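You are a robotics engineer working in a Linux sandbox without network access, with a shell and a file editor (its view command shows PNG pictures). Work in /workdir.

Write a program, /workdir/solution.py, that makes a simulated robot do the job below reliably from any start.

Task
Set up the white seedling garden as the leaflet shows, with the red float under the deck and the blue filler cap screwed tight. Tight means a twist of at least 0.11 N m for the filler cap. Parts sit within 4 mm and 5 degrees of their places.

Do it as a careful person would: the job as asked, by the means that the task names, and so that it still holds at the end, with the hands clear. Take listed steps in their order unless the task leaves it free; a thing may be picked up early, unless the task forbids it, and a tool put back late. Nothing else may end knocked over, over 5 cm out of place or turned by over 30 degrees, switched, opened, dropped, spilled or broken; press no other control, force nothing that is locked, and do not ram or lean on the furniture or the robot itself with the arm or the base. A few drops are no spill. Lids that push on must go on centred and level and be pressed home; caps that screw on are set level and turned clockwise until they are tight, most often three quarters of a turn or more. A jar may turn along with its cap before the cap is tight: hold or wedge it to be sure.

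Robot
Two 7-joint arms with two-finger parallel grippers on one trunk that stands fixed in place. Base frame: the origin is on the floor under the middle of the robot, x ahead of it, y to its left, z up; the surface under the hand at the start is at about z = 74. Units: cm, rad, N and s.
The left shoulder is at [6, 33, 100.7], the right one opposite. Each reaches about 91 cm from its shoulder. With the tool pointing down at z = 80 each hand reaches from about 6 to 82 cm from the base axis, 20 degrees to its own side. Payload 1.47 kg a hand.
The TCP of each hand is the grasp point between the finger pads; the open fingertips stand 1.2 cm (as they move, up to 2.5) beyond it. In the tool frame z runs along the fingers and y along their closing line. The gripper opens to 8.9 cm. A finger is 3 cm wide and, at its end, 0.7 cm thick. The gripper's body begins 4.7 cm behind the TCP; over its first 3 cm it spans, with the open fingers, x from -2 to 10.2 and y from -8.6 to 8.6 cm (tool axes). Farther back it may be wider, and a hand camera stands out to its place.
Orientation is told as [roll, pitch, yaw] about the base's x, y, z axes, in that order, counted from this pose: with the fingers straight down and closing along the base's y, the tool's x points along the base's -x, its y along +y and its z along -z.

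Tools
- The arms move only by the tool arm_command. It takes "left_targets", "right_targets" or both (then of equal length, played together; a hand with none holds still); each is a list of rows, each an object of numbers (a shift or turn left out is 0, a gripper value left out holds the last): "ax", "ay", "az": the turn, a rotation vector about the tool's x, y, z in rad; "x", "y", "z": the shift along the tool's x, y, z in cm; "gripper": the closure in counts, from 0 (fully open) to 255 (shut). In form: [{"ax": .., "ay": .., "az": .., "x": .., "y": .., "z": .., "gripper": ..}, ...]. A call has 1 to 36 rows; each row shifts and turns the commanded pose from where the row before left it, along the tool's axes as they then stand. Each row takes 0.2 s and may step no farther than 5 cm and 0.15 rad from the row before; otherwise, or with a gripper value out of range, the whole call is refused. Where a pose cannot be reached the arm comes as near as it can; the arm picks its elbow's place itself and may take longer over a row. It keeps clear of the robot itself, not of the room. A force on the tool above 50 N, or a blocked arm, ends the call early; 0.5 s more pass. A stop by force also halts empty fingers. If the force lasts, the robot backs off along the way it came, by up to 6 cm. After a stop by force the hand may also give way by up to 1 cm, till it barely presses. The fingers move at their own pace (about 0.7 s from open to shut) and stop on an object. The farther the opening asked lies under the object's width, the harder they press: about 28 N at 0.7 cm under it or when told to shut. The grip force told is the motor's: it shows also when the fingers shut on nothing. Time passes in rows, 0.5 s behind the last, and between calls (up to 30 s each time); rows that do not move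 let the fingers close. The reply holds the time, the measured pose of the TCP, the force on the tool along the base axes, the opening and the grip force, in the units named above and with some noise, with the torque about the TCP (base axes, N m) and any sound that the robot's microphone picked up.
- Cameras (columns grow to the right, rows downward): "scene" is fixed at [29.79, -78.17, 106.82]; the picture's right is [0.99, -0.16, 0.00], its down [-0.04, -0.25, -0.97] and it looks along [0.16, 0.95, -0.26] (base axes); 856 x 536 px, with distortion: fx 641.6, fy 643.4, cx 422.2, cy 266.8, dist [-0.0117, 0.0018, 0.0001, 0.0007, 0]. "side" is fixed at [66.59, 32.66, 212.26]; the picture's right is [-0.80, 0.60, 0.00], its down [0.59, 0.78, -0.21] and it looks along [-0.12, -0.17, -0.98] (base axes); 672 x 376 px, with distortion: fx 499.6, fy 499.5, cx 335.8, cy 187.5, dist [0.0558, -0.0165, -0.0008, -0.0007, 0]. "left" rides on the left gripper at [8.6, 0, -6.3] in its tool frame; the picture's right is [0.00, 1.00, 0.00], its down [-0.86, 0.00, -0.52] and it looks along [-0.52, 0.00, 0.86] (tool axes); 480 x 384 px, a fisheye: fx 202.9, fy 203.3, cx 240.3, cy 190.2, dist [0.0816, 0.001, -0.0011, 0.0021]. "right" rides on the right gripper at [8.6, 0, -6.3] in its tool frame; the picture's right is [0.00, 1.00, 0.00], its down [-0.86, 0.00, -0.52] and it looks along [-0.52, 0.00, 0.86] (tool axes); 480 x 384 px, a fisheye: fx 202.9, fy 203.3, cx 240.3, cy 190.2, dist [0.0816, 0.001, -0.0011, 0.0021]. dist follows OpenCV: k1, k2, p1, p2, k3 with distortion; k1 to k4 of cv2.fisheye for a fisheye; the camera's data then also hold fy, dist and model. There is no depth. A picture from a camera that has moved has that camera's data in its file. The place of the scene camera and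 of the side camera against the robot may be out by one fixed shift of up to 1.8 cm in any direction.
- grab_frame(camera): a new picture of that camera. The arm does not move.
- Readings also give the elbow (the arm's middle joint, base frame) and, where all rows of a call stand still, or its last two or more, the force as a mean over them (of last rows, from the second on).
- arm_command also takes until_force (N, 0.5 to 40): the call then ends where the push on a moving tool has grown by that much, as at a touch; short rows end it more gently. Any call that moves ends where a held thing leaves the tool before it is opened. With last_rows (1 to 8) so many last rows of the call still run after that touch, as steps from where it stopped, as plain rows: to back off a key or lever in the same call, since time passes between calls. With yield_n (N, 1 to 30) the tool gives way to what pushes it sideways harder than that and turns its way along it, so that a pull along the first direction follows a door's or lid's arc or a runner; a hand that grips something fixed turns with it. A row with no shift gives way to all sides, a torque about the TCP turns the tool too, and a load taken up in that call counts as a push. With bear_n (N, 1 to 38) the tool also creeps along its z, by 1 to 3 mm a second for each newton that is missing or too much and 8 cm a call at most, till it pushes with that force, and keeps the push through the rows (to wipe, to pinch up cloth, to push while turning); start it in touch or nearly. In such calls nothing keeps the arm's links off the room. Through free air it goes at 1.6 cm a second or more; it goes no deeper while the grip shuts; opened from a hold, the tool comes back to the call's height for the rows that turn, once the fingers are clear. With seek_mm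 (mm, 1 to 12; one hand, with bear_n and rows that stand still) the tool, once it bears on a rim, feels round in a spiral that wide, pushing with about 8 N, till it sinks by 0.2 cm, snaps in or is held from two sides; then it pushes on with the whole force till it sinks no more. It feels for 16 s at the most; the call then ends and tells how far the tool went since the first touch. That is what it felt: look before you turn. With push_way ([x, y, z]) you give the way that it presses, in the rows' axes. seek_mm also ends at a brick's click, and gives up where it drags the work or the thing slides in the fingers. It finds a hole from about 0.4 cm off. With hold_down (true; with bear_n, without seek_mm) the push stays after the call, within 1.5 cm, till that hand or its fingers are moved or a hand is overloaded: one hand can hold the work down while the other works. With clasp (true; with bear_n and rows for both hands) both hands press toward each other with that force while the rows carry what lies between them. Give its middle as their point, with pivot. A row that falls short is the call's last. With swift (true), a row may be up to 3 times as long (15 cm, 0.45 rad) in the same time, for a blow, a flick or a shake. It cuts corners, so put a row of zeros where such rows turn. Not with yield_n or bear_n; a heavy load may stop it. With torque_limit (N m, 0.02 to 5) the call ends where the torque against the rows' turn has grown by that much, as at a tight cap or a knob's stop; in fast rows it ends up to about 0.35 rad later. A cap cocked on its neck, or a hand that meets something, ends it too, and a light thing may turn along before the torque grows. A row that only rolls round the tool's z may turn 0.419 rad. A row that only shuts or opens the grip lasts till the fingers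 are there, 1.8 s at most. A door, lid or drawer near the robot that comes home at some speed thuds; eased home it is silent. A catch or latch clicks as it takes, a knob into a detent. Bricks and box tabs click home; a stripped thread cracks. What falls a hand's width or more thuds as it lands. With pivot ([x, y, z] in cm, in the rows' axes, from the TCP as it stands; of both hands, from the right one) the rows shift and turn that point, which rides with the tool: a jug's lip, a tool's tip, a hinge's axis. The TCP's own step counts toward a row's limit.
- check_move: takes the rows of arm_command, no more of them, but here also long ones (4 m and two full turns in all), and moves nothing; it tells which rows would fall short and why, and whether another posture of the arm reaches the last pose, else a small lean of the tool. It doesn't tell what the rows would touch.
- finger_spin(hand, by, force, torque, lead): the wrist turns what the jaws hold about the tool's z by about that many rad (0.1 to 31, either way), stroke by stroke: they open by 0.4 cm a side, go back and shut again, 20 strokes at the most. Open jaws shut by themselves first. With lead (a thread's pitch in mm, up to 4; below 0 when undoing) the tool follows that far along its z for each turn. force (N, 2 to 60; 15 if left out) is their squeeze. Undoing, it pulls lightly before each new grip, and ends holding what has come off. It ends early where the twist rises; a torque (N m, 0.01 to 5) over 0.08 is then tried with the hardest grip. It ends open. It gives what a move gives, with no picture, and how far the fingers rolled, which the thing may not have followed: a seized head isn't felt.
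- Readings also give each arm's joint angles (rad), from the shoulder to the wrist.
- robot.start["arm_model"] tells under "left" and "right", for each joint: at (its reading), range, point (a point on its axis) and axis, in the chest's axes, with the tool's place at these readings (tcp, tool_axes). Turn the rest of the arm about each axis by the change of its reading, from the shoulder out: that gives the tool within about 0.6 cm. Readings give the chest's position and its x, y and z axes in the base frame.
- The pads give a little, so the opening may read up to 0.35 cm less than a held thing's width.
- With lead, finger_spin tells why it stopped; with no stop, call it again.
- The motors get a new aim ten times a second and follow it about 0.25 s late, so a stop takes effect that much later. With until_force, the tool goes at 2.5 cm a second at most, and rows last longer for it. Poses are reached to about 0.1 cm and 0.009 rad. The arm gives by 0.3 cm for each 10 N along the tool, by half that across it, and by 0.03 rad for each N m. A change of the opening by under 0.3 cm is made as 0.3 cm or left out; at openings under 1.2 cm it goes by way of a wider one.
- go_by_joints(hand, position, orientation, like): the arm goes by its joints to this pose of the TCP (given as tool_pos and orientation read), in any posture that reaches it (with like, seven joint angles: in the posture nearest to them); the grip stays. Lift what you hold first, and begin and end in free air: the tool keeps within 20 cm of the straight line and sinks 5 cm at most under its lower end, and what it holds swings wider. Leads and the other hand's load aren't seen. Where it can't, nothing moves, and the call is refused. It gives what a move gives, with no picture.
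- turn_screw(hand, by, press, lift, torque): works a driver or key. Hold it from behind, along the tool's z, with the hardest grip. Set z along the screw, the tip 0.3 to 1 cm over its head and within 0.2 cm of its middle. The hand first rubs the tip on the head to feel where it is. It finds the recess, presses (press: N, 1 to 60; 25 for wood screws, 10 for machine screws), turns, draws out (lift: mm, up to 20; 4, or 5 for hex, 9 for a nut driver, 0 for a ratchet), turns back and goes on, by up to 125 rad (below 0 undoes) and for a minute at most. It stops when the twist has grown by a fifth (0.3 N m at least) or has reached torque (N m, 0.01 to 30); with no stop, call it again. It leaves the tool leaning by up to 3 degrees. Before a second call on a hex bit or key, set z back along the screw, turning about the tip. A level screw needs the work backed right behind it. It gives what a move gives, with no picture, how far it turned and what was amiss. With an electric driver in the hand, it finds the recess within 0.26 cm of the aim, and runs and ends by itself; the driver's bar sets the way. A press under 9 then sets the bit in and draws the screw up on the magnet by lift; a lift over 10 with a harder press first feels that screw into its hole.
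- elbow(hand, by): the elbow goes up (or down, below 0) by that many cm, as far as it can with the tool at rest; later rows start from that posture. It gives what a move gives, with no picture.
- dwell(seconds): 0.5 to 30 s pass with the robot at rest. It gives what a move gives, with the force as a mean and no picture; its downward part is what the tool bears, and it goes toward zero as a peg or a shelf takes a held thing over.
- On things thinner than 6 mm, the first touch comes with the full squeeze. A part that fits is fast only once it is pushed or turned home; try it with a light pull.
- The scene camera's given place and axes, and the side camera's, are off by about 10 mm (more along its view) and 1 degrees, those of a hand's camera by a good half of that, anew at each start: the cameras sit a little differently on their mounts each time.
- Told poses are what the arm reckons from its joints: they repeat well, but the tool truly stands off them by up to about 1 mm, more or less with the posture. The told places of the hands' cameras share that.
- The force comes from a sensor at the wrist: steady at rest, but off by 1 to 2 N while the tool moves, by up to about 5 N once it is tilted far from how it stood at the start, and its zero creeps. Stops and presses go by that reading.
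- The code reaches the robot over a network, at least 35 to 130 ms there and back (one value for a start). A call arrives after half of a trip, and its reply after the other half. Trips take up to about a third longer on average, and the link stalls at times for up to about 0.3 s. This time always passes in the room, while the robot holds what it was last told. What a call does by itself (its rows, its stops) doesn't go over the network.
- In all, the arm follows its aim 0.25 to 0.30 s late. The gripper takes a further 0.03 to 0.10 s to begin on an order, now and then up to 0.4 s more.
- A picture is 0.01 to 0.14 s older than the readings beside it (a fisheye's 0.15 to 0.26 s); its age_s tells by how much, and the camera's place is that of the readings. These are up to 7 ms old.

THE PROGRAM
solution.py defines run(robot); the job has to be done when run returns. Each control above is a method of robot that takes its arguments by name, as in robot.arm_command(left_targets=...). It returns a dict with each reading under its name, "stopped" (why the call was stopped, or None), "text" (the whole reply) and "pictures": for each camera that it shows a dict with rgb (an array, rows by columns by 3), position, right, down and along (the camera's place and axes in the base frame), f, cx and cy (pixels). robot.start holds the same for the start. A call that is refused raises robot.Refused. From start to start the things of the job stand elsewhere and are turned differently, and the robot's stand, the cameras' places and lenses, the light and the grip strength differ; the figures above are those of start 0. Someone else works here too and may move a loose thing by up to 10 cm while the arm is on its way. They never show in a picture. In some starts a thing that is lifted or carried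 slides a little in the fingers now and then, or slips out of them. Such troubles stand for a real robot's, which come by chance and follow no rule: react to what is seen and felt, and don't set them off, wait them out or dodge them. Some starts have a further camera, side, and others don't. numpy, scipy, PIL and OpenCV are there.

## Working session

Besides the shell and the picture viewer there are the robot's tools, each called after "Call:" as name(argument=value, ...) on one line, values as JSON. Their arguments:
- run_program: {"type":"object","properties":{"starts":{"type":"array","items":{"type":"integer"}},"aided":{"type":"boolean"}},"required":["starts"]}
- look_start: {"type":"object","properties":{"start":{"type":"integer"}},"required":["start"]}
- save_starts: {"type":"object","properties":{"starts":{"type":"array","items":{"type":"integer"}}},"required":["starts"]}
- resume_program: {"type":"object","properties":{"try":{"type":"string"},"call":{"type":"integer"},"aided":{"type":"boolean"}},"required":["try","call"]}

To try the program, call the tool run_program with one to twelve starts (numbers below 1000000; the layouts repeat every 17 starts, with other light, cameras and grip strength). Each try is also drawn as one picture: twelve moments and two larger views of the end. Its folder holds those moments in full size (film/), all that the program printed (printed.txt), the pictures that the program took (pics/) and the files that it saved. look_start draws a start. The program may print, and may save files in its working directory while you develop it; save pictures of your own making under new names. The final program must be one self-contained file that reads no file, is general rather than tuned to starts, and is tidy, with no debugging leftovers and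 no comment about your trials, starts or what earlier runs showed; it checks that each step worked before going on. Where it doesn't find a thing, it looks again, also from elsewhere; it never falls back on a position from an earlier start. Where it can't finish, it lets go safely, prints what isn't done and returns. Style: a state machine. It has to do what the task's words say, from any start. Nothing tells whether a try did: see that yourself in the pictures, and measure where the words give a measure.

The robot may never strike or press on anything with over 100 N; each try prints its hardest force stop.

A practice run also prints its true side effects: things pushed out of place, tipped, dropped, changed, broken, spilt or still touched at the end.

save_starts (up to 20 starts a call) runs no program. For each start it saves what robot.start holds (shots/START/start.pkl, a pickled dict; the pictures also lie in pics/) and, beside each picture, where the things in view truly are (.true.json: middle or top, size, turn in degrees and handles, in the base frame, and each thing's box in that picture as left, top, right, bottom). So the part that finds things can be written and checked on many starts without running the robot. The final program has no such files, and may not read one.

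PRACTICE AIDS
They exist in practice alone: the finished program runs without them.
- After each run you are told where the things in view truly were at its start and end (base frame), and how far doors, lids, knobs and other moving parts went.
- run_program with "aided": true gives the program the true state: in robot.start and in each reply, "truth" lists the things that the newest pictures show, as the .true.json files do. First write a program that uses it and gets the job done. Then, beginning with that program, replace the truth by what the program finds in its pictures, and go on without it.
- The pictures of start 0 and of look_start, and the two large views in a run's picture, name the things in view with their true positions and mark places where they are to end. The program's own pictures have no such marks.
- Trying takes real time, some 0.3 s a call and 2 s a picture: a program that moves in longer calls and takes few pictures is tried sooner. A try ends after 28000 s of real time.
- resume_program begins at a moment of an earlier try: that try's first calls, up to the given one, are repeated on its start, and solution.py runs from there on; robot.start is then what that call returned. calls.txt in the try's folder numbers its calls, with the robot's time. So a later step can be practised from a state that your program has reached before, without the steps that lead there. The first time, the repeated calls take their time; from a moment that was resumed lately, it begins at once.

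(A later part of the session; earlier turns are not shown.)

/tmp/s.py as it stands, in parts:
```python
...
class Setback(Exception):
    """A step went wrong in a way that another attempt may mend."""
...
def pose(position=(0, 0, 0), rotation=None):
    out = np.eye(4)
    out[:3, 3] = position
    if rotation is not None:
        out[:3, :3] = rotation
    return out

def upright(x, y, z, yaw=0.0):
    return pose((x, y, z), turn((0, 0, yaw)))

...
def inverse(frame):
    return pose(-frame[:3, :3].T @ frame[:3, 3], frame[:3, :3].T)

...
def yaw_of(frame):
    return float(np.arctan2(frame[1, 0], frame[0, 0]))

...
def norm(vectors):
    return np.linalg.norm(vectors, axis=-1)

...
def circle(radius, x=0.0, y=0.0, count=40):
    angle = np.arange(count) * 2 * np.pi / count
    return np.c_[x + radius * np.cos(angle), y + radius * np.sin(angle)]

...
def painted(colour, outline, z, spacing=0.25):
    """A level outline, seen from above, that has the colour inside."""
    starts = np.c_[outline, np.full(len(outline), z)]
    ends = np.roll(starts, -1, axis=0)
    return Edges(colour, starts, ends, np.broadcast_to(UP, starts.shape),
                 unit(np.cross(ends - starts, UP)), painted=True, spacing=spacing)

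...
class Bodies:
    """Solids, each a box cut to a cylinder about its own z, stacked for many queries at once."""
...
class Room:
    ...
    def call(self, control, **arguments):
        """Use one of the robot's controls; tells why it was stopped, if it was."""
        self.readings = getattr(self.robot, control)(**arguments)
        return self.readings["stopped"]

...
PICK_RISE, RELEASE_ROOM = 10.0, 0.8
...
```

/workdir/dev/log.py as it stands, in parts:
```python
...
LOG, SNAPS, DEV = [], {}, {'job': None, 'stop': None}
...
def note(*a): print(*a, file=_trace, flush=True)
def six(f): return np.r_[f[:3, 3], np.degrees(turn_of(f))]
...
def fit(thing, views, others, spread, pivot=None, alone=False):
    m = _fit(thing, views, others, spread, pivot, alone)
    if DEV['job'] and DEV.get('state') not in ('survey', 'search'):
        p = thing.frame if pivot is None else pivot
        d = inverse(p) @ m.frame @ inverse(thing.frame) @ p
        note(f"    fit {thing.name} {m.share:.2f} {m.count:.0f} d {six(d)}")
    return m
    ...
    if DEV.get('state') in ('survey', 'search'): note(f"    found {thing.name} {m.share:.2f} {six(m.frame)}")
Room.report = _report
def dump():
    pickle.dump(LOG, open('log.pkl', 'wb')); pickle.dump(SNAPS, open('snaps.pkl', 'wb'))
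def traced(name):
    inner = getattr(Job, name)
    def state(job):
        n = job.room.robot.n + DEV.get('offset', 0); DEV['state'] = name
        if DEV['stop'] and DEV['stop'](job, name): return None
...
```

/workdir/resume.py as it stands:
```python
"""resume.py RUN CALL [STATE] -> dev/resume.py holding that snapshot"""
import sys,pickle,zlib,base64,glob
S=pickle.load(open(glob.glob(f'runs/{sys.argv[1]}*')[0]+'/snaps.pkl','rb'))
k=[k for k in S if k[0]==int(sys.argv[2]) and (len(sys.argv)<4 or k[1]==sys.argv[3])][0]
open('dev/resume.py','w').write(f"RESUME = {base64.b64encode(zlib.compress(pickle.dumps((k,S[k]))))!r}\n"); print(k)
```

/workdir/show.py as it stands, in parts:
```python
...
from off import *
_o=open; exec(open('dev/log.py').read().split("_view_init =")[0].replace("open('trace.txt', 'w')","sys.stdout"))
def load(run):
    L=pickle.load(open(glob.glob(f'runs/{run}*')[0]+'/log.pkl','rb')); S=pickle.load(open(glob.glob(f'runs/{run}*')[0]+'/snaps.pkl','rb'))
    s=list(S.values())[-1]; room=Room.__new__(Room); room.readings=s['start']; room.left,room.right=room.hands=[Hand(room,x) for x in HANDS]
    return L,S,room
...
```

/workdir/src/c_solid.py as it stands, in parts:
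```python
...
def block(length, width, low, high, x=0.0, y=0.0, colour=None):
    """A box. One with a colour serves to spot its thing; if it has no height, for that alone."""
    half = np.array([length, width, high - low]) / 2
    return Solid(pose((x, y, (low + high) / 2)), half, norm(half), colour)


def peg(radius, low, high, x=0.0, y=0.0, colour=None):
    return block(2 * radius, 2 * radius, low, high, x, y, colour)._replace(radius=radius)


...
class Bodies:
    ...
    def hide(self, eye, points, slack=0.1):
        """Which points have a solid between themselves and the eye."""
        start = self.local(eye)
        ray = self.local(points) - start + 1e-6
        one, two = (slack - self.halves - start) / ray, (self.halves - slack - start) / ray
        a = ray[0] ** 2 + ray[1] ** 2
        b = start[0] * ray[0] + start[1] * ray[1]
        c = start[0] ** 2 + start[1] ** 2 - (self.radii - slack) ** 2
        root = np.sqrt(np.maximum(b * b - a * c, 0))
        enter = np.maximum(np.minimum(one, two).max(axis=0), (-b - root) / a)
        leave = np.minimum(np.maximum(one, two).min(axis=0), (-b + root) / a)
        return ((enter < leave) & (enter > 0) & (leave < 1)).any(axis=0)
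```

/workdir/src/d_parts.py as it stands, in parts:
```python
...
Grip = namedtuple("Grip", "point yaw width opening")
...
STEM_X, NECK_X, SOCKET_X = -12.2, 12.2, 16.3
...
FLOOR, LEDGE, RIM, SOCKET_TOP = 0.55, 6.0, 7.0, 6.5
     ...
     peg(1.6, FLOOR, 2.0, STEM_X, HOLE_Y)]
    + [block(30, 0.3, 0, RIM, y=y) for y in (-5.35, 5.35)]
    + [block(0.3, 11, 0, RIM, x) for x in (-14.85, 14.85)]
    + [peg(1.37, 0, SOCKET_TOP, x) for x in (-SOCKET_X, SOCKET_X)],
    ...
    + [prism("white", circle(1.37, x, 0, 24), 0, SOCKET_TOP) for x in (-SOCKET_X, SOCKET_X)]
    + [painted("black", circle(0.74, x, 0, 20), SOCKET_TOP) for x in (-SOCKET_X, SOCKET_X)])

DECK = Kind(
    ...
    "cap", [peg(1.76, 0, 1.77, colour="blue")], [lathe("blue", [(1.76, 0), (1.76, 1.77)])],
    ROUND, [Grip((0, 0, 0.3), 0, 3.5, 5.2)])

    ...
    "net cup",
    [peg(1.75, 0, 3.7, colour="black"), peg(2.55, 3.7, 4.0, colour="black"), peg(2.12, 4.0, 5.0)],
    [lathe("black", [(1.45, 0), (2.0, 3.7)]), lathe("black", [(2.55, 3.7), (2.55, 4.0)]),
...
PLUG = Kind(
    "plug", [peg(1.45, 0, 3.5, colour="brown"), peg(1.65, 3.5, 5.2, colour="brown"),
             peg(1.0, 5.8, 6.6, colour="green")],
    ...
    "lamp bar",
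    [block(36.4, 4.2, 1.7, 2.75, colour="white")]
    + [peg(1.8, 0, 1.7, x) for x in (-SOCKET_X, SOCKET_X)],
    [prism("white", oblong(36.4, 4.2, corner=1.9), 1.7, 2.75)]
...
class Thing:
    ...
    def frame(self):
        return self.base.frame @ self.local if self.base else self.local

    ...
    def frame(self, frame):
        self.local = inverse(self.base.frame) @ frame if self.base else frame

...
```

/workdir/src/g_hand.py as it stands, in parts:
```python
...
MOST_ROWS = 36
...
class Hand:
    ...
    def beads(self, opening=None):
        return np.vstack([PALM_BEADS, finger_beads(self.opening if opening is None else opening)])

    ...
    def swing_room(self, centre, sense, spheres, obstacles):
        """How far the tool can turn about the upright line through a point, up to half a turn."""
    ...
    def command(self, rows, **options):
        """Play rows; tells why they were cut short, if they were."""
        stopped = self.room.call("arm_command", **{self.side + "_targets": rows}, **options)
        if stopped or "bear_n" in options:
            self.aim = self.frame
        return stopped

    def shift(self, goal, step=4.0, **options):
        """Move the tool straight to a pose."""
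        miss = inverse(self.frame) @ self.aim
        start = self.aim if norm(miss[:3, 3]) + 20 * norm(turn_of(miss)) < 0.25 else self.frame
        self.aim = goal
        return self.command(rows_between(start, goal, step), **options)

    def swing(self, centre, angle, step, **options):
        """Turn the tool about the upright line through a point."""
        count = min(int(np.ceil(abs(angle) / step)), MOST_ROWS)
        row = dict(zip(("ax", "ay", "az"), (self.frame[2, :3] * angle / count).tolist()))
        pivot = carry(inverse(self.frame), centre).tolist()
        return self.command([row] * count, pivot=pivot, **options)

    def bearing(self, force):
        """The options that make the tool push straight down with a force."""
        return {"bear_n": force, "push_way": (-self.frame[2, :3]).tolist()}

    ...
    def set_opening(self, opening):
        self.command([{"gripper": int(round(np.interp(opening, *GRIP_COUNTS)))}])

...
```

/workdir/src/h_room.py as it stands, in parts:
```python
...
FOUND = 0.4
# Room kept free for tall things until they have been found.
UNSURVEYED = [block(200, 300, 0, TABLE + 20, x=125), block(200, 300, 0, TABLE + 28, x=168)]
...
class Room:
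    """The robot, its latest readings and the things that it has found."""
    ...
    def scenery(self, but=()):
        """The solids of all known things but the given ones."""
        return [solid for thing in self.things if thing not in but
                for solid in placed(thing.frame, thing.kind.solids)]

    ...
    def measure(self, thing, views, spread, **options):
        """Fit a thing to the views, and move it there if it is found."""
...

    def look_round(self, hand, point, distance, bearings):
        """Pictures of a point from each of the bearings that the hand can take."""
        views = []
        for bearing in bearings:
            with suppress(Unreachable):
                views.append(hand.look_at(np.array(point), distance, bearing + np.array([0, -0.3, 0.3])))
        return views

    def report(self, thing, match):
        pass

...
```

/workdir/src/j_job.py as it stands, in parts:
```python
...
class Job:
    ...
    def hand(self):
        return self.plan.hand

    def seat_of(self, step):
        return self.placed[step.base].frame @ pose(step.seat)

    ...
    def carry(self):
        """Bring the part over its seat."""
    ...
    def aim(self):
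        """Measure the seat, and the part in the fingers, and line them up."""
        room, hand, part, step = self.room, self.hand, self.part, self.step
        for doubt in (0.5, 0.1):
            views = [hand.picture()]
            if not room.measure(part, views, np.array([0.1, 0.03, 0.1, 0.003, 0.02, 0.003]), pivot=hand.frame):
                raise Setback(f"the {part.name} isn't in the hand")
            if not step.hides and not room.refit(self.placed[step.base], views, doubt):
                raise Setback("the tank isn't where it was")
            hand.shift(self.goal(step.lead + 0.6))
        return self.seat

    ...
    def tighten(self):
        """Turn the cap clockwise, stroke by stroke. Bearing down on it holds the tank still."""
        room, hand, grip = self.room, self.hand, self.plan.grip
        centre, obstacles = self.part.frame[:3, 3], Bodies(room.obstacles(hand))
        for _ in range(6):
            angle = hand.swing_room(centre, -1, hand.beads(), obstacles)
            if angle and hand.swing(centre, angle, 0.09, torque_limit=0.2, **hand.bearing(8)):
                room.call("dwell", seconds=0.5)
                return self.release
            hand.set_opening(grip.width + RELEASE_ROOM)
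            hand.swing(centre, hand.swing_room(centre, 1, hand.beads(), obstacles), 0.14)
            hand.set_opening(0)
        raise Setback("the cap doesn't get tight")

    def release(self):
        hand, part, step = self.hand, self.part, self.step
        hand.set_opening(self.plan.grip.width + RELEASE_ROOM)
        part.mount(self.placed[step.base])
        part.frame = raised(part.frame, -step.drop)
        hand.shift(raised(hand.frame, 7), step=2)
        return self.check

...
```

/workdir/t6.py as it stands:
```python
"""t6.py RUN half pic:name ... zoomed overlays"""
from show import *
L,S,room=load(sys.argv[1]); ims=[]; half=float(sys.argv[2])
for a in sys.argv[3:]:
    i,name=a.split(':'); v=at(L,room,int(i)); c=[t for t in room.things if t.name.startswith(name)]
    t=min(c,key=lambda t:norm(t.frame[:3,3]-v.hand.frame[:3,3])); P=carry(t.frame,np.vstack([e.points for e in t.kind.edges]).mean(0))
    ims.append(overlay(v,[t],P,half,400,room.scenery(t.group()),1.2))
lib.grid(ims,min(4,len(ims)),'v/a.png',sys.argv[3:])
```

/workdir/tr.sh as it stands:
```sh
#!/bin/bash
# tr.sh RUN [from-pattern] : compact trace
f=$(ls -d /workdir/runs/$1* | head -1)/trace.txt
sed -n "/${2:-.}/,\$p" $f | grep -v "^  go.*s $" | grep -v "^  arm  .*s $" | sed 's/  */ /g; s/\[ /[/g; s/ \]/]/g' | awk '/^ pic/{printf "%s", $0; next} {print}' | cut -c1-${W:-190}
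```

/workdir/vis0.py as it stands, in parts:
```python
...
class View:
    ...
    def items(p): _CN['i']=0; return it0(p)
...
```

Call:
resume_program(try="012_start60", call=122)

```text
start 60: the program ran to its end; ended at 183 s after 10 calls; force stops 0; side effects: garden cap is still touched; picture: runs/013_start60/film.png
truly, at the start (base frame, cm): garden tank middle [56.8, -7.5, 77.5], turned -93.0 degrees; level float middle [30.8, -29.3, 78.1], turned 46.0 degrees; garden deck middle [34.5, -10.0, 75.1], turned -90.0 degrees; net cup middle [28.7, 16.0, 76.5], turned -47.0 degrees; seedling plug middle [32.5, 23.6, 76.6], turned -145.0 degrees; clear dome middle [47.9, 22.6, 76.3], turned -111.0 degrees; kale marker middle [49.0, -37.7, 77.5], turned -90.0 degrees; net cup middle [45.5, 14.0, 76.5], turned -90.0 degrees; seedling plug middle [37.1, 14.1, 76.6], turned -168.0 degrees; clear dome middle [47.8, 39.3, 76.3], turned -32.0 degrees; basil marker middle [54.0, -37.8, 77.5], turned -90.0 degrees; net cup middle [73.6, 33.3, 76.5], turned -16.0 degrees; seedling plug middle [55.4, 36.3, 76.6], turned -73.0 degrees; clear dome middle [58.0, 17.2, 76.3], turned 90.0 degrees; chard marker middle [44.0, -37.7, 77.5], turned -90.0 degrees; lamp post middle [60.6, -35.1, 83.5], turned -90.0 degrees
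truly, at the end (base frame, cm): garden tank middle [56.8, -7.5, 77.5], turned -93.0 degrees; level float middle [58.6, 4.5, 78.7], turned 103.0 degrees; garden deck middle [56.9, -7.5, 81.1], turned -93.0 degrees; net cup middle [28.7, 16.0, 76.5], turned -47.0 degrees; seedling plug middle [32.5, 23.6, 76.6], turned -145.0 degrees; clear dome middle [47.9, 22.6, 76.3], turned -111.0 degrees; kale marker middle [49.0, -37.7, 77.5], turned -90.0 degrees; net cup middle [45.5, 14.0, 76.5], turned -90.0 degrees; seedling plug middle [37.1, 14.1, 76.6], turned -168.0 degrees; clear dome middle [47.8, 39.3, 76.3], turned -32.0 degrees; basil marker middle [54.0, -37.8, 77.5], turned -90.0 degrees; net cup middle [73.6, 33.3, 76.5], turned -16.0 degrees; seedling plug middle [55.4, 36.3, 76.6], turned -73.0 degrees; clear dome middle [58.0, 17.2, 76.3], turned 90.0 degrees; chard marker middle [44.0, -37.7, 77.5], turned -90.0 degrees; lamp post middle [60.6, -35.1, 83.5], turned -90.0 degrees
```

```bash
cd /workdir && cut -c1-700 runs/013*/trace.txt | head -40; python3 t6.py 013 3.5 0:cap 1:cap 2:cap 3:cap
```

```text
  pic 0
[124] CARRY t=176
  go right [ 35.25 -40.73  90.74] q [-0.25 -0.52 -0.01  2.7  -0.    0.96 -1.05] dq 0.00 dp 0.02 w 3.52 1.5s 
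time_s: 177.1
left_tool_pos: [30.0, 27.51, 113.96]
left_orientation: [0.0, 0.004, -1.285]
left_wrist_force: [-0.4, 0.0, 0.4]
left_torque: [-0.01, -0.06, -0.01]
left_gripper_width: 8.88
left_grip_force: 0.0
left_joint angles: [-0.115, -0.756, 0.188, 2.155, 0.127, 1.731, 1.899]
left_elbow: [-10.08, 30.09, 125.61]
right_tool_pos: [35.23, -40.72, 90.74]
right_orientation: [0.0, 0.002, -2.351]
right_wrist_force: [-0.2, 0.6, -0.4]
right_torque: [-0.09, -0.04, -0.01]
right_gripper_width: 3.52
right_grip_force: 28.2
right_joint angles: [-0.251, -0.515, -0.009, 2.698, -0.002, 0.956, -1.047]
right_elbow: [-3.6, -30.6, 128.8]
chest position: [-0.01, -0.0, 100.71]
chest axes: [[1.0, 0.0, 0.0], [0.0, 1.0, 0.0], [0.0, 0.0, 1.0]]
  pic 1
  go right [ 57.71 -19.63  88.69] q [ 0.26  0.3   0.    1.89 -0.03  0.96 -0.99] dq 0.01 dp 0.04 w 3.52 2.6s 
time_s: 180.7
left_tool_pos: [29.99, 27.51, 113.96]
left_orientation: [0.0, 0.004, -1.285]
left_wrist_force: [-0.4, -0.1, 0.5]
left_torque: [0.01, -0.04, 0.0]
left_gripper_width: 8.88
left_grip_force: 0.1
left_joint angles: [-0.115, -0.756, 0.188, 2.155, 0.127, 1.731, 1.899]
left_elbow: [-10.08, 30.09, 125.61]
right_tool_pos: [57.69, -19.66, 88.7]
right_orientation: [0.0, -0.026, -1.874]
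right_wrist_force: [0.1, -0.2, 0.3]
right_torque: [0.04, 0.01, 0.0]
right_gripper_width: 3.52
right_grip_force: 27.7
right_joint angles: [0.257, 0.302, 0.003, 1.89, -0.028, 0.963, -0.99]
```

View /workdir/v/a.png

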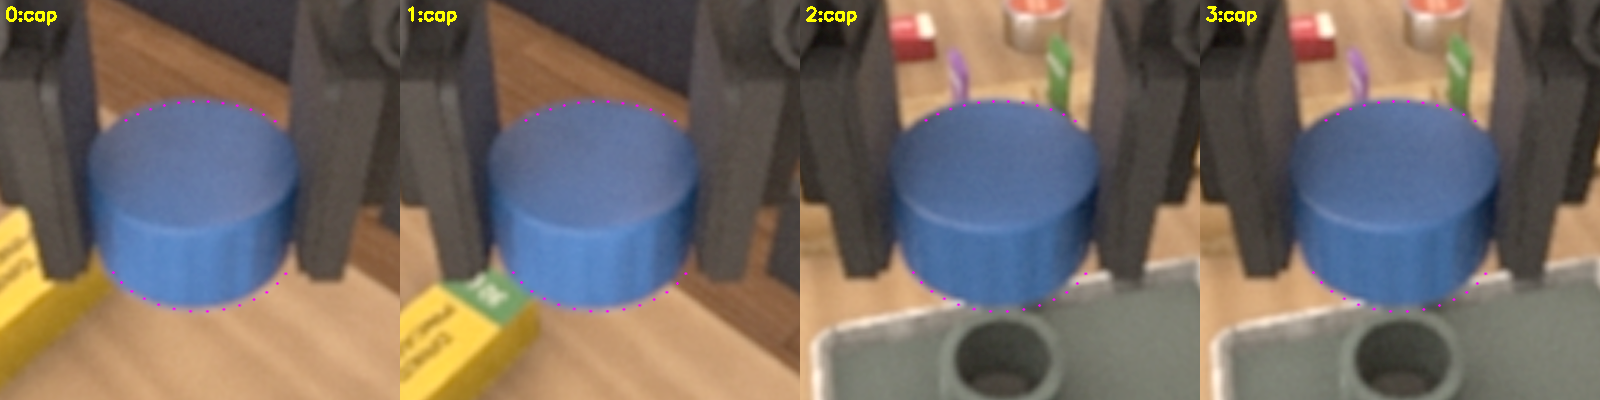

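```bash
cd /workdir
python3 - <<'E'
p='src/c_solid.py'; s=open(p).read()
s=s.replace('"""Which points have a solid between themselves and the eye."""','"""Which points lie inside a solid, or behind one as the eye sees it."""').replace("(enter > 0) & (leave < 1)","(enter > 0) & (enter < 1)")
open(p,'w').write(s)
p='src/d_parts.py'; s=open(p).read()
s=s.replace("block(30, 0.3, 0, RIM, y=y) for y in (-5.35, 5.35)","block(29.6, 0.7, 0, RIM, y=y) for y in (-5.15, 5.15)").replace("block(0.3, 11, 0, RIM, x) for x in (-14.85, 14.85)","block(0.7, 10.6, 0, RIM, x) for x in (-14.65, 14.65)")
s=s.replace('''[peg(1.75, 0, 3.7, colour="black"), peg(2.55''','''[peg(1.52, 0, 3.7, colour="black"), peg(1.85, 2.4, 3.7), peg(2.55''')
s=s.replace('''[peg(1.45, 0, 3.5, colour="brown"), peg(1.65, 3.5, 5.2, colour="brown"),''','''[peg(1.33, 0, 3.5, colour="brown"), peg(1.58, 3.5, 5.2, colour="brown"),''')
s=s.replace('''    [block(36.4, 4.2, 1.7, 2.75, colour="white")]
    + [peg(1.8, 0, 1.7, x) for x in (-SOCKET_X, SOCKET_X)],''','''    [block(36.4, 4.2, 2.2, 2.2, colour="white"), block(33, 4.2, 1.7, 2.75)]
    + [peg(1.85, 0, 2.75, x) for x in (-SOCKET_X, SOCKET_X)],''')
s=s.replace('''
    + [painted("black", circle(0.74, x, 0, 20), SOCKET_TOP) for x in (-SOCKET_X, SOCKET_X)])''',''')''')
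open(p,'w').write(s)
p='src/h_room.py'; s=open(p).read()
s=s.replace('''    def look_round(''','''    def measure_load(self, hand, views):
        """Find how the held part sits between the pads, along which it may have slid."""
        part, = hand.riders
        believed, others, matches = part.local, self.scenery([part]), []
        for x, z in [(0, 0)] + SLIDES:
            part.local = pose((x, 0, z)) @ believed
            spread = SLID if matches else HELD
            matches.append(fit(part, views, others, spread, pivot=hand.frame))
        part.local = believed
        match = max(matches, key=lambda match: match.share + 0.1 * (match is matches[0]))
        self.report(part, match)
        if match.share > FOUND:
            part.frame = match.frame
        return match.share > FOUND

    def look_round(''')
s=s.replace('''# Room kept free''','''# How far a part may be off in the fingers if it has kept its place, and if it has slid.
HELD = np.array([0.08, 0.04, 0.08, 0.003, 0.015, 0.003])
SLID = np.array([0.4, 0.04, 0.4, 0.003, 0.08, 0.003])
SLIDES = [(x, z) for x in (-1.6, -0.8, 0, 0.8, 1.6) for z in (-0.3, 0.5, 1.3)]
# Room kept free''')
open(p,'w').write(s)
p='src/j_job.py'; s=open(p).read()
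s=s.replace("room.measure(part, views, np.array([0.1, 0.03, 0.1, 0.003, 0.02, 0.003]), pivot=hand.frame)","room.measure_load(hand, views)")
open(p,'w').write(s)
p='dev/log.py'; s=open(p).read()
s=s.replace("if DEV['job'] and DEV.get('state') not in ('survey', 'search'):","if DEV['job'] and DEV.get('state') not in ('survey', 'search') and spread is not SLID:")
s=s.replace("Room.report = _report","""Room.report = _report
_ml = Room.measure_load
def _measure_load(self, hand, views):
    b = hand.riders[0].local; ok = _ml(self, hand, views); d = six(hand.riders[0].local @ inverse(b))
    if norm(d[:3]) > 0.25 or norm(d[3:]) > 2.5: note('    SLID', d)
    return ok
Room.measure_load = _measure_load""")
open(p,'w').write(s)
E
python3 - <<'E'
import pickle,numpy as np
# put the deck of the old snapshot back on its seat
import glob
f='/workdir/runs/012_start60/snaps.pkl'; S=pickle.load(open(f,'rb'))
for k,s in S.items():
    for i,(n,b,l) in enumerate(s['room']['things']):
        if n=='deck' and k[0]>=111: l[:]=np.eye(4); l[2,3]=6
pickle.dump(S,open(f,'wb'))
E
python3 resume.py 012 122; ./build.sh dev/log.py dev/resume.py
```

```text
(122, 'carry')
1525 solution.py
```

Call:
resume_program(try="012_start60", call=122)

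```text
start 60: the program ran to its end; ended at 210 s after 19 calls; force stops 0; side effects: garden tank is still touched; picture: runs/014_start60/film.png
truly, at the start (base frame, cm): garden tank middle [56.8, -7.5, 77.5], turned -93.0 degrees; level float middle [30.8, -29.3, 78.1], turned 46.0 degrees; garden deck middle [34.5, -10.0, 75.1], turned -90.0 degrees; net cup middle [28.7, 16.0, 76.5], turned -47.0 degrees; seedling plug middle [32.5, 23.6, 76.6], turned -145.0 degrees; clear dome middle [47.9, 22.6, 76.3], turned -111.0 degrees; kale marker middle [49.0, -37.7, 77.5], turned -90.0 degrees; net cup middle [45.5, 14.0, 76.5], turned -90.0 degrees; seedling plug middle [37.1, 14.1, 76.6], turned -168.0 degrees; clear dome middle [47.8, 39.3, 76.3], turned -32.0 degrees; basil marker middle [54.0, -37.8, 77.5], turned -90.0 degrees; net cup middle [73.6, 33.3, 76.5], turned -16.0 degrees; seedling plug middle [55.4, 36.3, 76.6], turned -73.0 degrees; clear dome middle [58.0, 17.2, 76.3], turned 90.0 degrees; chard marker middle [44.0, -37.7, 77.5], turned -90.0 degrees; lamp post middle [60.6, -35.1, 83.5], turned -90.0 degrees
truly, at the end (base frame, cm): garden tank middle [56.9, -7.6, 77.5], turned -92.0 degrees; level float middle [58.6, 4.5, 78.7], turned 103.0 degrees; garden deck middle [57.0, -7.6, 81.1], turned -92.0 degrees; net cup middle [28.7, 16.0, 76.5], turned -47.0 degrees; seedling plug middle [32.5, 23.6, 76.6], turned -145.0 degrees; clear dome middle [47.9, 22.6, 76.3], turned -111.0 degrees; kale marker middle [49.0, -37.7, 77.5], turned -90.0 degrees; net cup middle [45.5, 14.0, 76.5], turned -90.0 degrees; seedling plug middle [37.1, 14.1, 76.6], turned -168.0 degrees; clear dome middle [47.8, 39.3, 76.3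], turned -32.0 degrees; basil marker middle [54.0, -37.8, 77.5], turned -90.0 degrees; net cup middle [73.6, 33.3, 76.5], turned -16.0 degrees; seedling plug middle [55.4, 36.3, 76.6], turned -73.0 degrees; clear dome middle [58.0, 17.2, 76.3], turned 90.0 degrees; chard marker middle [44.0, -37.7, 77.5], turned -90.0 degrees; lamp post middle [60.6, -35.1, 83.5], turned -90.0 degrees
solution.py:914: RuntimeWarning: invalid value encountered in divide
  row = dict(zip(("ax", "ay", "az"), (self.frame[2, :3] * angle / count).tolist()))
Setback: the rows must be a list of 1 to 36 entries
```

```bash
cd /workdir && ./tr.sh 014 | head -90
```

```text
[122] CARRY t=174
[124] AIM t=178
 pic 0 fit cap 0.86 24 d [-0.04 0.05 -0.03 -0.04 -0.08 -0.]
 fit tank 0.83 151 d [-0.02 -0.07 -0.03 -0.04 0.15 0.03]
 fit deck 0.82 73 d [0.01 0.05 -0.08 -0.01 0.03 -0.07]
 pic 1 fit cap 0.98 29 d [-0. 0.03 0.03 -0.02 0.05 -0.]
 fit tank 0.86 125 d [-0.03 -0.01 -0.05 -0.04 0.04 -0.07]
 fit deck 0.68 44 d [-0. 0. -0. -0.01 0.01 0.02]
[130] SEAT t=182
 arm {'until_force': 4.0} [57.52,-19.71,84.05] m[-0.02 0.04 2.05] F [-0.7,0.2,0.7] T [-0.01,-0.11,0.0] w 3.52 g 28.3 el -29.29 2.6s stopped in row 10d): the force on the tool changed by as m
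[131] TIGHTEN t=185 off [-0.03 -0.01 0.55 0.27 -0.09 -0.2]
 arm {'torque_limit': 0.2,'bear_n': 8} [57.57,-19.76,83.87] m[0.05 -0.05 -0.18] F [-5.6,0.9,8.1] T [-0.09,0.01,0.02] w 3.52 g 28.3 el -25.29 7.5s 
 arm {'torque_limit': 0.2,'bear_n': 8} [57.66,-19.87,83.54] m[0.09 -0.11 -0.33] F [-6.9,-0.5,8.4] T [-0.06,0.09,0.02] w 3.52 g 28.4 el -29.5 1.4s 
cpu 1.239570408
```

```bash
cd /workdir && python3 - <<'E'
p='src/d_parts.py'; s=open(p).read()
s=s.replace("[Grip((0, 0, 0.3), 0, 3.5, 5.2)]","[Grip((0, 0, 0.7), 0, 3.5, 5.2)]")
open(p,'w').write(s)
p='src/g_hand.py'; s=open(p).read()
s=s.replace("count = min(int(np.ceil(abs(angle) / step)), MOST_ROWS)","count = min(int(abs(angle) / step) + 1, MOST_ROWS)")
s=s.replace('''        pivot = carry(inverse(self.frame), centre).tolist()
        return self.command([row] * count, pivot=pivot, **options)''','''        pivot = carry(inverse(self.frame), centre).tolist()
        return self.command([row] * count, pivot=pivot, **options)''')
open(p,'w').write(s)
p='src/j_job.py'; s=open(p).read()
a=s.index('        room, hand, grip = self.room'); b=s.index('    def release(')
s=s[:a]+'''        room, hand, cap = self.room, self.hand, self.part
        _, _, grip, hold = self.plan
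        centre, obstacles = self.seat_of(self.step)[:3, 3], Bodies(room.obstacles(hand))
        for _ in range(6):
            angle = hand.swing_room(centre, -1, hand.beads(), obstacles)
            stopped = hand.swing(centre, angle, 0.09, torque_limit=0.2, **hand.bearing(6))
            room.call("dwell", seconds=0.5)
            if stopped:
                return self.release
            level = upright(*centre[:2], cap.frame[2, 3], yaw_of(cap.frame))
            hand.set_opening(grip.width + RELEASE_ROOM)
            hand.shift(level @ hold)
            hand.swing(centre, hand.swing_room(centre, 1, hand.beads(), obstacles), 0.14)
            hand.set_opening(0)
            cap.local = inverse(hold)
        raise Setback("the cap doesn't get tight")

'''+s[b:]
open(p,'w').write(s)
E
python3 resume.py 012 111 choose; ./build.sh dev/log.py dev/resume.py
```

```text
(111, 'choose')
1530 solution.py
```

Call:
resume_program(try="012_start60", call=111)

```text
start 60: the program ran to its end; ended at 446 s after 208 calls; force stops 0; side effects: garden dome1 is still touched; picture: runs/015_start60/film.png
truly, at the start (base frame, cm): garden tank middle [56.8, -7.5, 77.5], turned -93.0 degrees; level float middle [30.8, -29.3, 78.1], turned 46.0 degrees; garden deck middle [34.5, -10.0, 75.1], turned -90.0 degrees; net cup middle [28.7, 16.0, 76.5], turned -47.0 degrees; seedling plug middle [32.5, 23.6, 76.6], turned -145.0 degrees; clear dome middle [47.9, 22.6, 76.3], turned -111.0 degrees; kale marker middle [49.0, -37.7, 77.5], turned -90.0 degrees; net cup middle [45.5, 14.0, 76.5], turned -90.0 degrees; seedling plug middle [37.1, 14.1, 76.6], turned -168.0 degrees; clear dome middle [47.8, 39.3, 76.3], turned -32.0 degrees; basil marker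 middle [54.0, -37.8, 77.5], turned -90.0 degrees; net cup middle [73.6, 33.3, 76.5], turned -16.0 degrees; seedling plug middle [55.4, 36.3, 76.6], turned -73.0 degrees; clear dome middle [58.0, 17.2, 76.3], turned 90.0 degrees; chard marker middle [44.0, -37.7, 77.5], turned -90.0 degrees; lamp post middle [60.6, -35.1, 83.5], turned -90.0 degrees
truly, at the end (base frame, cm): garden tank middle [56.9, -7.5, 77.5], turned -93.0 degrees; level float middle [58.6, 4.5, 78.7], turned 103.0 degrees; garden deck middle [56.8, -7.6, 81.1], turned -93.0 degrees; net cup middle [58.1, -7.6, 79.2], turned 14.0 degrees; seedling plug middle [58.2, -7.5, 79.7], turned 163.0 degrees; clear dome middle [47.9, 22.6, 76.3], turned -111.0 degrees; kale marker middle [49.0, -37.7, 77.5], turned -90.0 degrees; net cup middle [58.2, -0.8, 79.2], turned -95.0 degrees; seedling plug middle [57.5, -1.0, 82.6], turned 170.0 degrees; clear dome middle [58.7, -15.2, 89.2], turned 146.0 degrees; basil marker middle [54.0, -37.8, 77.5], turned -90.0 degrees; net cup middle [57.7, -14.4, 79.2], turned -152.0 degrees; seedling plug middle [57.6, -14.4, 79.7], turned -170.0 degrees; clear dome middle [58.0, 17.2, 76.3], turned 90.0 degrees; chard marker middle [44.0, -37.7, 77.5], turned -90.0 degrees; lamp post middle [60.6, -35.1, 83.5], turned -90.0 degrees
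Setback: the tank isn't where it was
```

```bash
cd /workdir && sed -n '/TIGHTEN/,/CHECK/p' runs/015*/trace.txt | sed 's/  */ /g' | cut -c1-190; W=130 ./tr.sh 015 CHECK | head -70
```

```text
[131] TIGHTEN t=183 off [-0.04 0.1 0.54 0.07 -0.02 0.19]
 arm {'torque_limit': 0.2,'bear_n': 6} [57.52,-19.88,84.28] m[-0.13 -0.2 -0.17] F [-2.1,0.2,7.9] T [-0.08,0.12,0.02] w 3.52 g 27.9 el -25.6 7.4s 
 dwell [-1.7, 0.0, 8.0] [-0.04, 0.17, 0.02]
 arm [57.49,-19.88,84.27] m[-0.03 0. -0.01] F [-0.2,0.1,0.4] T [-0.02,-0.03,0.0] w 4.32 g 0.0 el -25.6 1.4s 
 arm [57.53,-19.86,83.96] m[-0.07 -0.05 -0.3 ] F [0.0,0.4,0.1] T [-0.04,-0.01,-0.01] w 4.32 g 0.1 el -25.51 0.8s 
 arm [57.73,-19.78,83.88] m[ 0.13 0.03 -0.38] F [-0.1,0.3,0.0] T [-0.04,-0.03,0.0] w 4.32 g 0.1 el -30.0 5.2s 
 arm [57.71,-19.79,83.9] m[ 0.11 0.02 -0.36] F [-1.5,0.3,0.7] T [-0.03,-0.02,0.01] w 3.52 g 27.5 el -30.0 1.0s 
 arm {'torque_limit': 0.2,'bear_n': 6} [57.64,-19.85,83.75] m[ 0.04 -0.04 -0.51] F [-0.4,-1.0,5.6] T [-0.05,0.13,0.01] w 3.52 g 27.9 el -25.91 7.5s 
 dwell [-0.9, -0.9, 5.6] [-0.08, 0.11, 0.02]
 arm [57.64,-19.86,83.75] m[ 0. -0.01 0. ] F [-0.4,-0.2,0.0] T [0.03,-0.07,0.0] w 4.32 g 0.0 el -25.91 1.4s 
 arm [57.46,-19.79,83.31] m[-0.14 0.02 -0.44] F [-0.1,0.3,-0.1] T [-0.04,-0.04,-0.01] w 4.32 g 0.1 el -25.91 1.0s 
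 arm [57.44,-19.77,83.33] m[-0.16 0.04 -0.42] F [0.0,0.2,-0.3] T [-0.04,-0.01,0.0] w 4.32 g 0.2 el -25.91 0.8s 
 arm [57.47,-19.77,83.35] m[-0.13 0.04 -0.4 ] F [0.1,0.4,-0.3] T [-0.06,-0.02,0.01] w 3.52 g 27.5 el -25.91 1.5s 
 arm {'torque_limit': 0.2,'bear_n': 6} [57.56,-19.74,83.36] m[-0.04 0.07 -0.39] F [-1.7,-0.9,7.1] T [-0.09,0.11,0.02] w 3.52 g 28.0 el -25.1 1.8s 
 dwell [-1.4, -0.8, 6.6] [-0.09, 0.13, 0.03]
 arm [57.55,-19.75,83.36] m[-0.01 -0.01 0. ] F [0.0,0.3,-0.3] T [-0.05,0.0,0.0] w 4.32 g 0.0 el -25.1 1.4s 
 arm [57.46,-19.74,83.02] m[-0.14 0.07 -0.34] F [-0.1,0.4,-0.4] T [-0.07,-0.02,0.0] w 4.32 g 0.0 el -24.99 0.8s 
 arm [57.47,-19.75,82.99] m[-0.13 0.06 -0.37] F [0.0,0.5,0.2] T [-0.08,0.01,0.0] w 4.32 g 0.0 el -25.82 1.4s 
 arm [57.49,-19.85,82.99] m[-0.11 -0.04 -0.37] F [0.0,0.2,0.3] T [0.0,0.0,0.01] w 3.52 g 28.1 el -25.82 1.5s 
 arm {'torque_limit': 0.2,'bear_n': 6} [57.57,-19.81,82.97] m[-0.03 -0. -0.39] F [-0.7,0.3,0.9] T [-0.02,-0.07,-0.04] w 3.52 g 28.1 el -25.5 1.4s stopped in row 4 ): the torque grew by the a
 dwell [-0.2, 0.5, 0.2] [-0.06, 0.0, -0.02]
[151] RELEASE t=224 off [ 0.02 -0.01 -0.92 -0.55 -0.44 177.74]
 arm [57.58,-19.81,82.97] m[0.01 0. 0. ] F [-0.3,0.3,0.2] T [-0.04,-0.04,0.0] w 4.28 g 0.2 el -25.5 1.0s 
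 arm [57.61,-19.83,89.95] m[ 0.03 -0.02 -0.02] F [-0.1,0.2,-0.2] T [-0.03,-0.01,0.0] w 4.28 g 0.1 el -27.01 1.6s 
[153] CHECK t=226
[153] CHECK t=226
 pic 4 fit tank 0.74 248 d [0.04 0.04 0.11 0.09 -0.09 0.12]
 fit deck 0.61 62 d [0.03 -0.04 0.01 0.01 0.05 0.14]
 fit cap 0.85 41 d [0.13 -0.08 0.85 -0. 0.05 -0.]
[155] CHOOSE t=227 off [-0.11 0.07 -0.07 -0.64 -0.44 177.74]
[155] APPROACH t=227 net cup at the cap's end [73.32 33.07] left cost 1.5 tilt 0.15
 pic 5 fit net cup 0.63 55 d [0.34 0.16 0.01 0. 0. 0.02]
[160] GRASP t=236
 arm {'until_force': 5} [73.65,33.02,79.56] m[-0.01 -0. 0.01] F [-0.1,-0.1,0.6] T [-0.02,-0.01,0.0] w 6.6 g 0.0 el 31.4 3.4s 
 pic 6 fit net cup 0.59 107 d [0. 0.01 -0.02 0.04 -0. 0.]
[167] CARRY t=246
[170] AIM t=252
 pic 7 fit net cup 0.48 32 d [0.04 -0. 0.04 0. 0.53 -0.]
 fit tank 0.84 279 d [0.05 -0.1 0.01 -0.09 -0.26 -0.27]
 fit deck 0.93 44 d [-0.02 -0.01 -0. 0. -0.02 0.16]
 pic 8 fit net cup 0.44 29 d [-0.05 0.02 0.03 -0.01 -0.31 0.]
 fit tank 0.72 243 d [-0.01 0.01 -0.06 -0.03 -0.16 -0.02]
 fit deck 0.78 47 d [-0.04 0.02 -0. 0.03 0.03 0.14]
[176] SEAT t=257
 arm {'until_force': 4.0} [57.7,-14.25,83.36] m[-0. -0.02 0.08] F [-0.1,-0.2,0.5] T [0.04,-0.01,0.01] w 4.63 g 26.7 el 16.21 4.3s 
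[177] RELEASE t=261 off [0. 0.01 0.88 -0.07 0.13 -134.89]
[179] CHECK t=264
 pic 9 fit tank 0.75 380 d [0.01 -0.03 0.02 -0.02 -0.07 0.01]
 fit deck 0.91 83 d [-0.02 -0.01 -0.01 0.02 -0.01 -0.06]
 fit net cup 0.50 41 d [-0.06 -0.04 -0.07 0.19 0.06 0.]
[181] CHOOSE t=265 off [0.02 0.07 0. 0.09 -0.06 -134.88]
[181] APPROACH t=265 net cup in the middle [28.76 15.92] left cost 1.3 tilt 0.15
 pic 10 fit net cup 0.59 56 d [0.14 0. -0. -0.01 -0. -0.02]
[185] GRASP t=271
 arm {'until_force': 5} [29.05,15.79,79.58] m[-0.03 -0.03 0.04] F [-0.7,0.0,0.2] T [-0.01,-0.12,0.0] w 6.55 g 0.1 el 30.51 3.4s 
 pic 11 fit net cup 0.51 100 d [-0.01 0.01 -0.06 -0.02 -0.01 0.]
[192] CARRY t=280
[195] AIM t=286
 pic 12 fit net cup 0.52 38 d [-0.04 0.01 0.06 -0.01 -0.58 0.]
 fit tank 0.60 280 d [-0.09 -0.03 -0. -0.1 0.18 0.13]
 fit deck 0.67 53 d [-0.01 0.04 0.09 -0.05 0.01 -0.23]
 pic 13 fit net cup 0.44 31 d [0. -0. 0. -0. -0.12 0.]
 fit tank 0.65 262 d [-0.02 -0.01 -0.02 -0.06 0.26 0.03]
 fit deck 0.71 47 d [0.02 0.04 0.03 -0.03 0.03 0.09]
[201] SEAT t=291
 arm {'until_force': 4.0} [58.42,-7.52,83.37] m[0.01 0.04 0.06] F [-0.5,0.0,0.0] T [-0.01,-0.09,0.01] w 4.68 g 26.9 el 18.2 4.2s 
[202] RELEASE t=295 off [-0.03 -0. 0.86 0.01 -0.14 -60.01]
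[204] CHECK t=298
 pic 14 fit tank 0.57 334 d [-0.01 0.01 0.04 -0.05 0.1 -0.01]
 fit deck 0.60 58 d [-0.01 -0.01 0.03 -0.03 -0.02 -0.07]
 fit net cup 0.46 35 d [-0.02 0.07 -0.05 -0.26 0.16 -0.01]
[206] CHOOSE t=299 off [0.02 0.05 0.02 -0.14 0.14 -60.02]
[206] APPROACH t=299 net cup at the float's end [45.51 13.93] left cost 0.7 tilt 0.00
 pic 15 fit net cup 0.60 55 d [0.13 0.1 0. 0.01 -0.02 -0.]
[210] GRASP t=304
 arm {'until_force': 5} [45.63,14.01,79.38] m[-0.01 -0.02 0.03] F [-0.4,-0.3,0.5] T [0.03,-0.06,0.01] w 6.55 g 0.0 el 27.9 3.4s 
 pic 16 fit net cup 0.57 108 d [0.04 0.03 0.04 0.01 -0.02 -0.]
[217] CARRY t=314
[220] AIM t=319
 pic 17 fit net cup 0.48 34 d [-0.03 0. 0.06 -0.01 -0.44 0.]
 SLID [0.84 0.01 -0.12 -0.01 -9.35 0.]
 fit tank 0.63 296 d [0.05 0.07 -0.06 0.02 -0.11 0.08]
 fit deck 0.76 19 d [0.01 0.02 0. -0. 0.02 0.12]
 pic 18 fit net cup 0.47 30 d [-0.04 0.01 -0.01 -0.02 -0.09 0.]
 fit tank 0.63 279 d [0. -0.02 -0. -0.1 -0.26 -0.07]
 fit deck 0.59 22 d [-0. -0.01 0.01 -0.01 -0.01 0.01]
[226] SEAT t=325
 arm {'until_force': 4.0} [57.84,-1.06,83.2] m[0.13 0.11 0.39] F [2.6,0.0,0.1] T [0.0,-0.12,0.01] w 4.8 g 26.6 el 20.4 4.3s stoppe
[227] RELEASE t=329 off [-0.12 0.16 1.19 0.31 0.23 -59.78]
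[229] CHECK t=332
 pic 19 fit tank 0.64 388 d [0.03 0.01 0.02 -0.09 -0.17 0.1]
 fit deck 0.79 44 d [0.03 -0.02 -0.04 0.01 -0.02 0.]
 fit net cup 0.48 41 d [-0.01 -0.03 -0.12 -0.08 0.03 -0.]
[231] CHOOSE t=333 off [-0.08 0.03 0.28 0.22 0.25 -59.89]
[231] APPROACH t=333 plug at the cap's end [55.47 36.32] left cost 1.0 tilt 0.15
```

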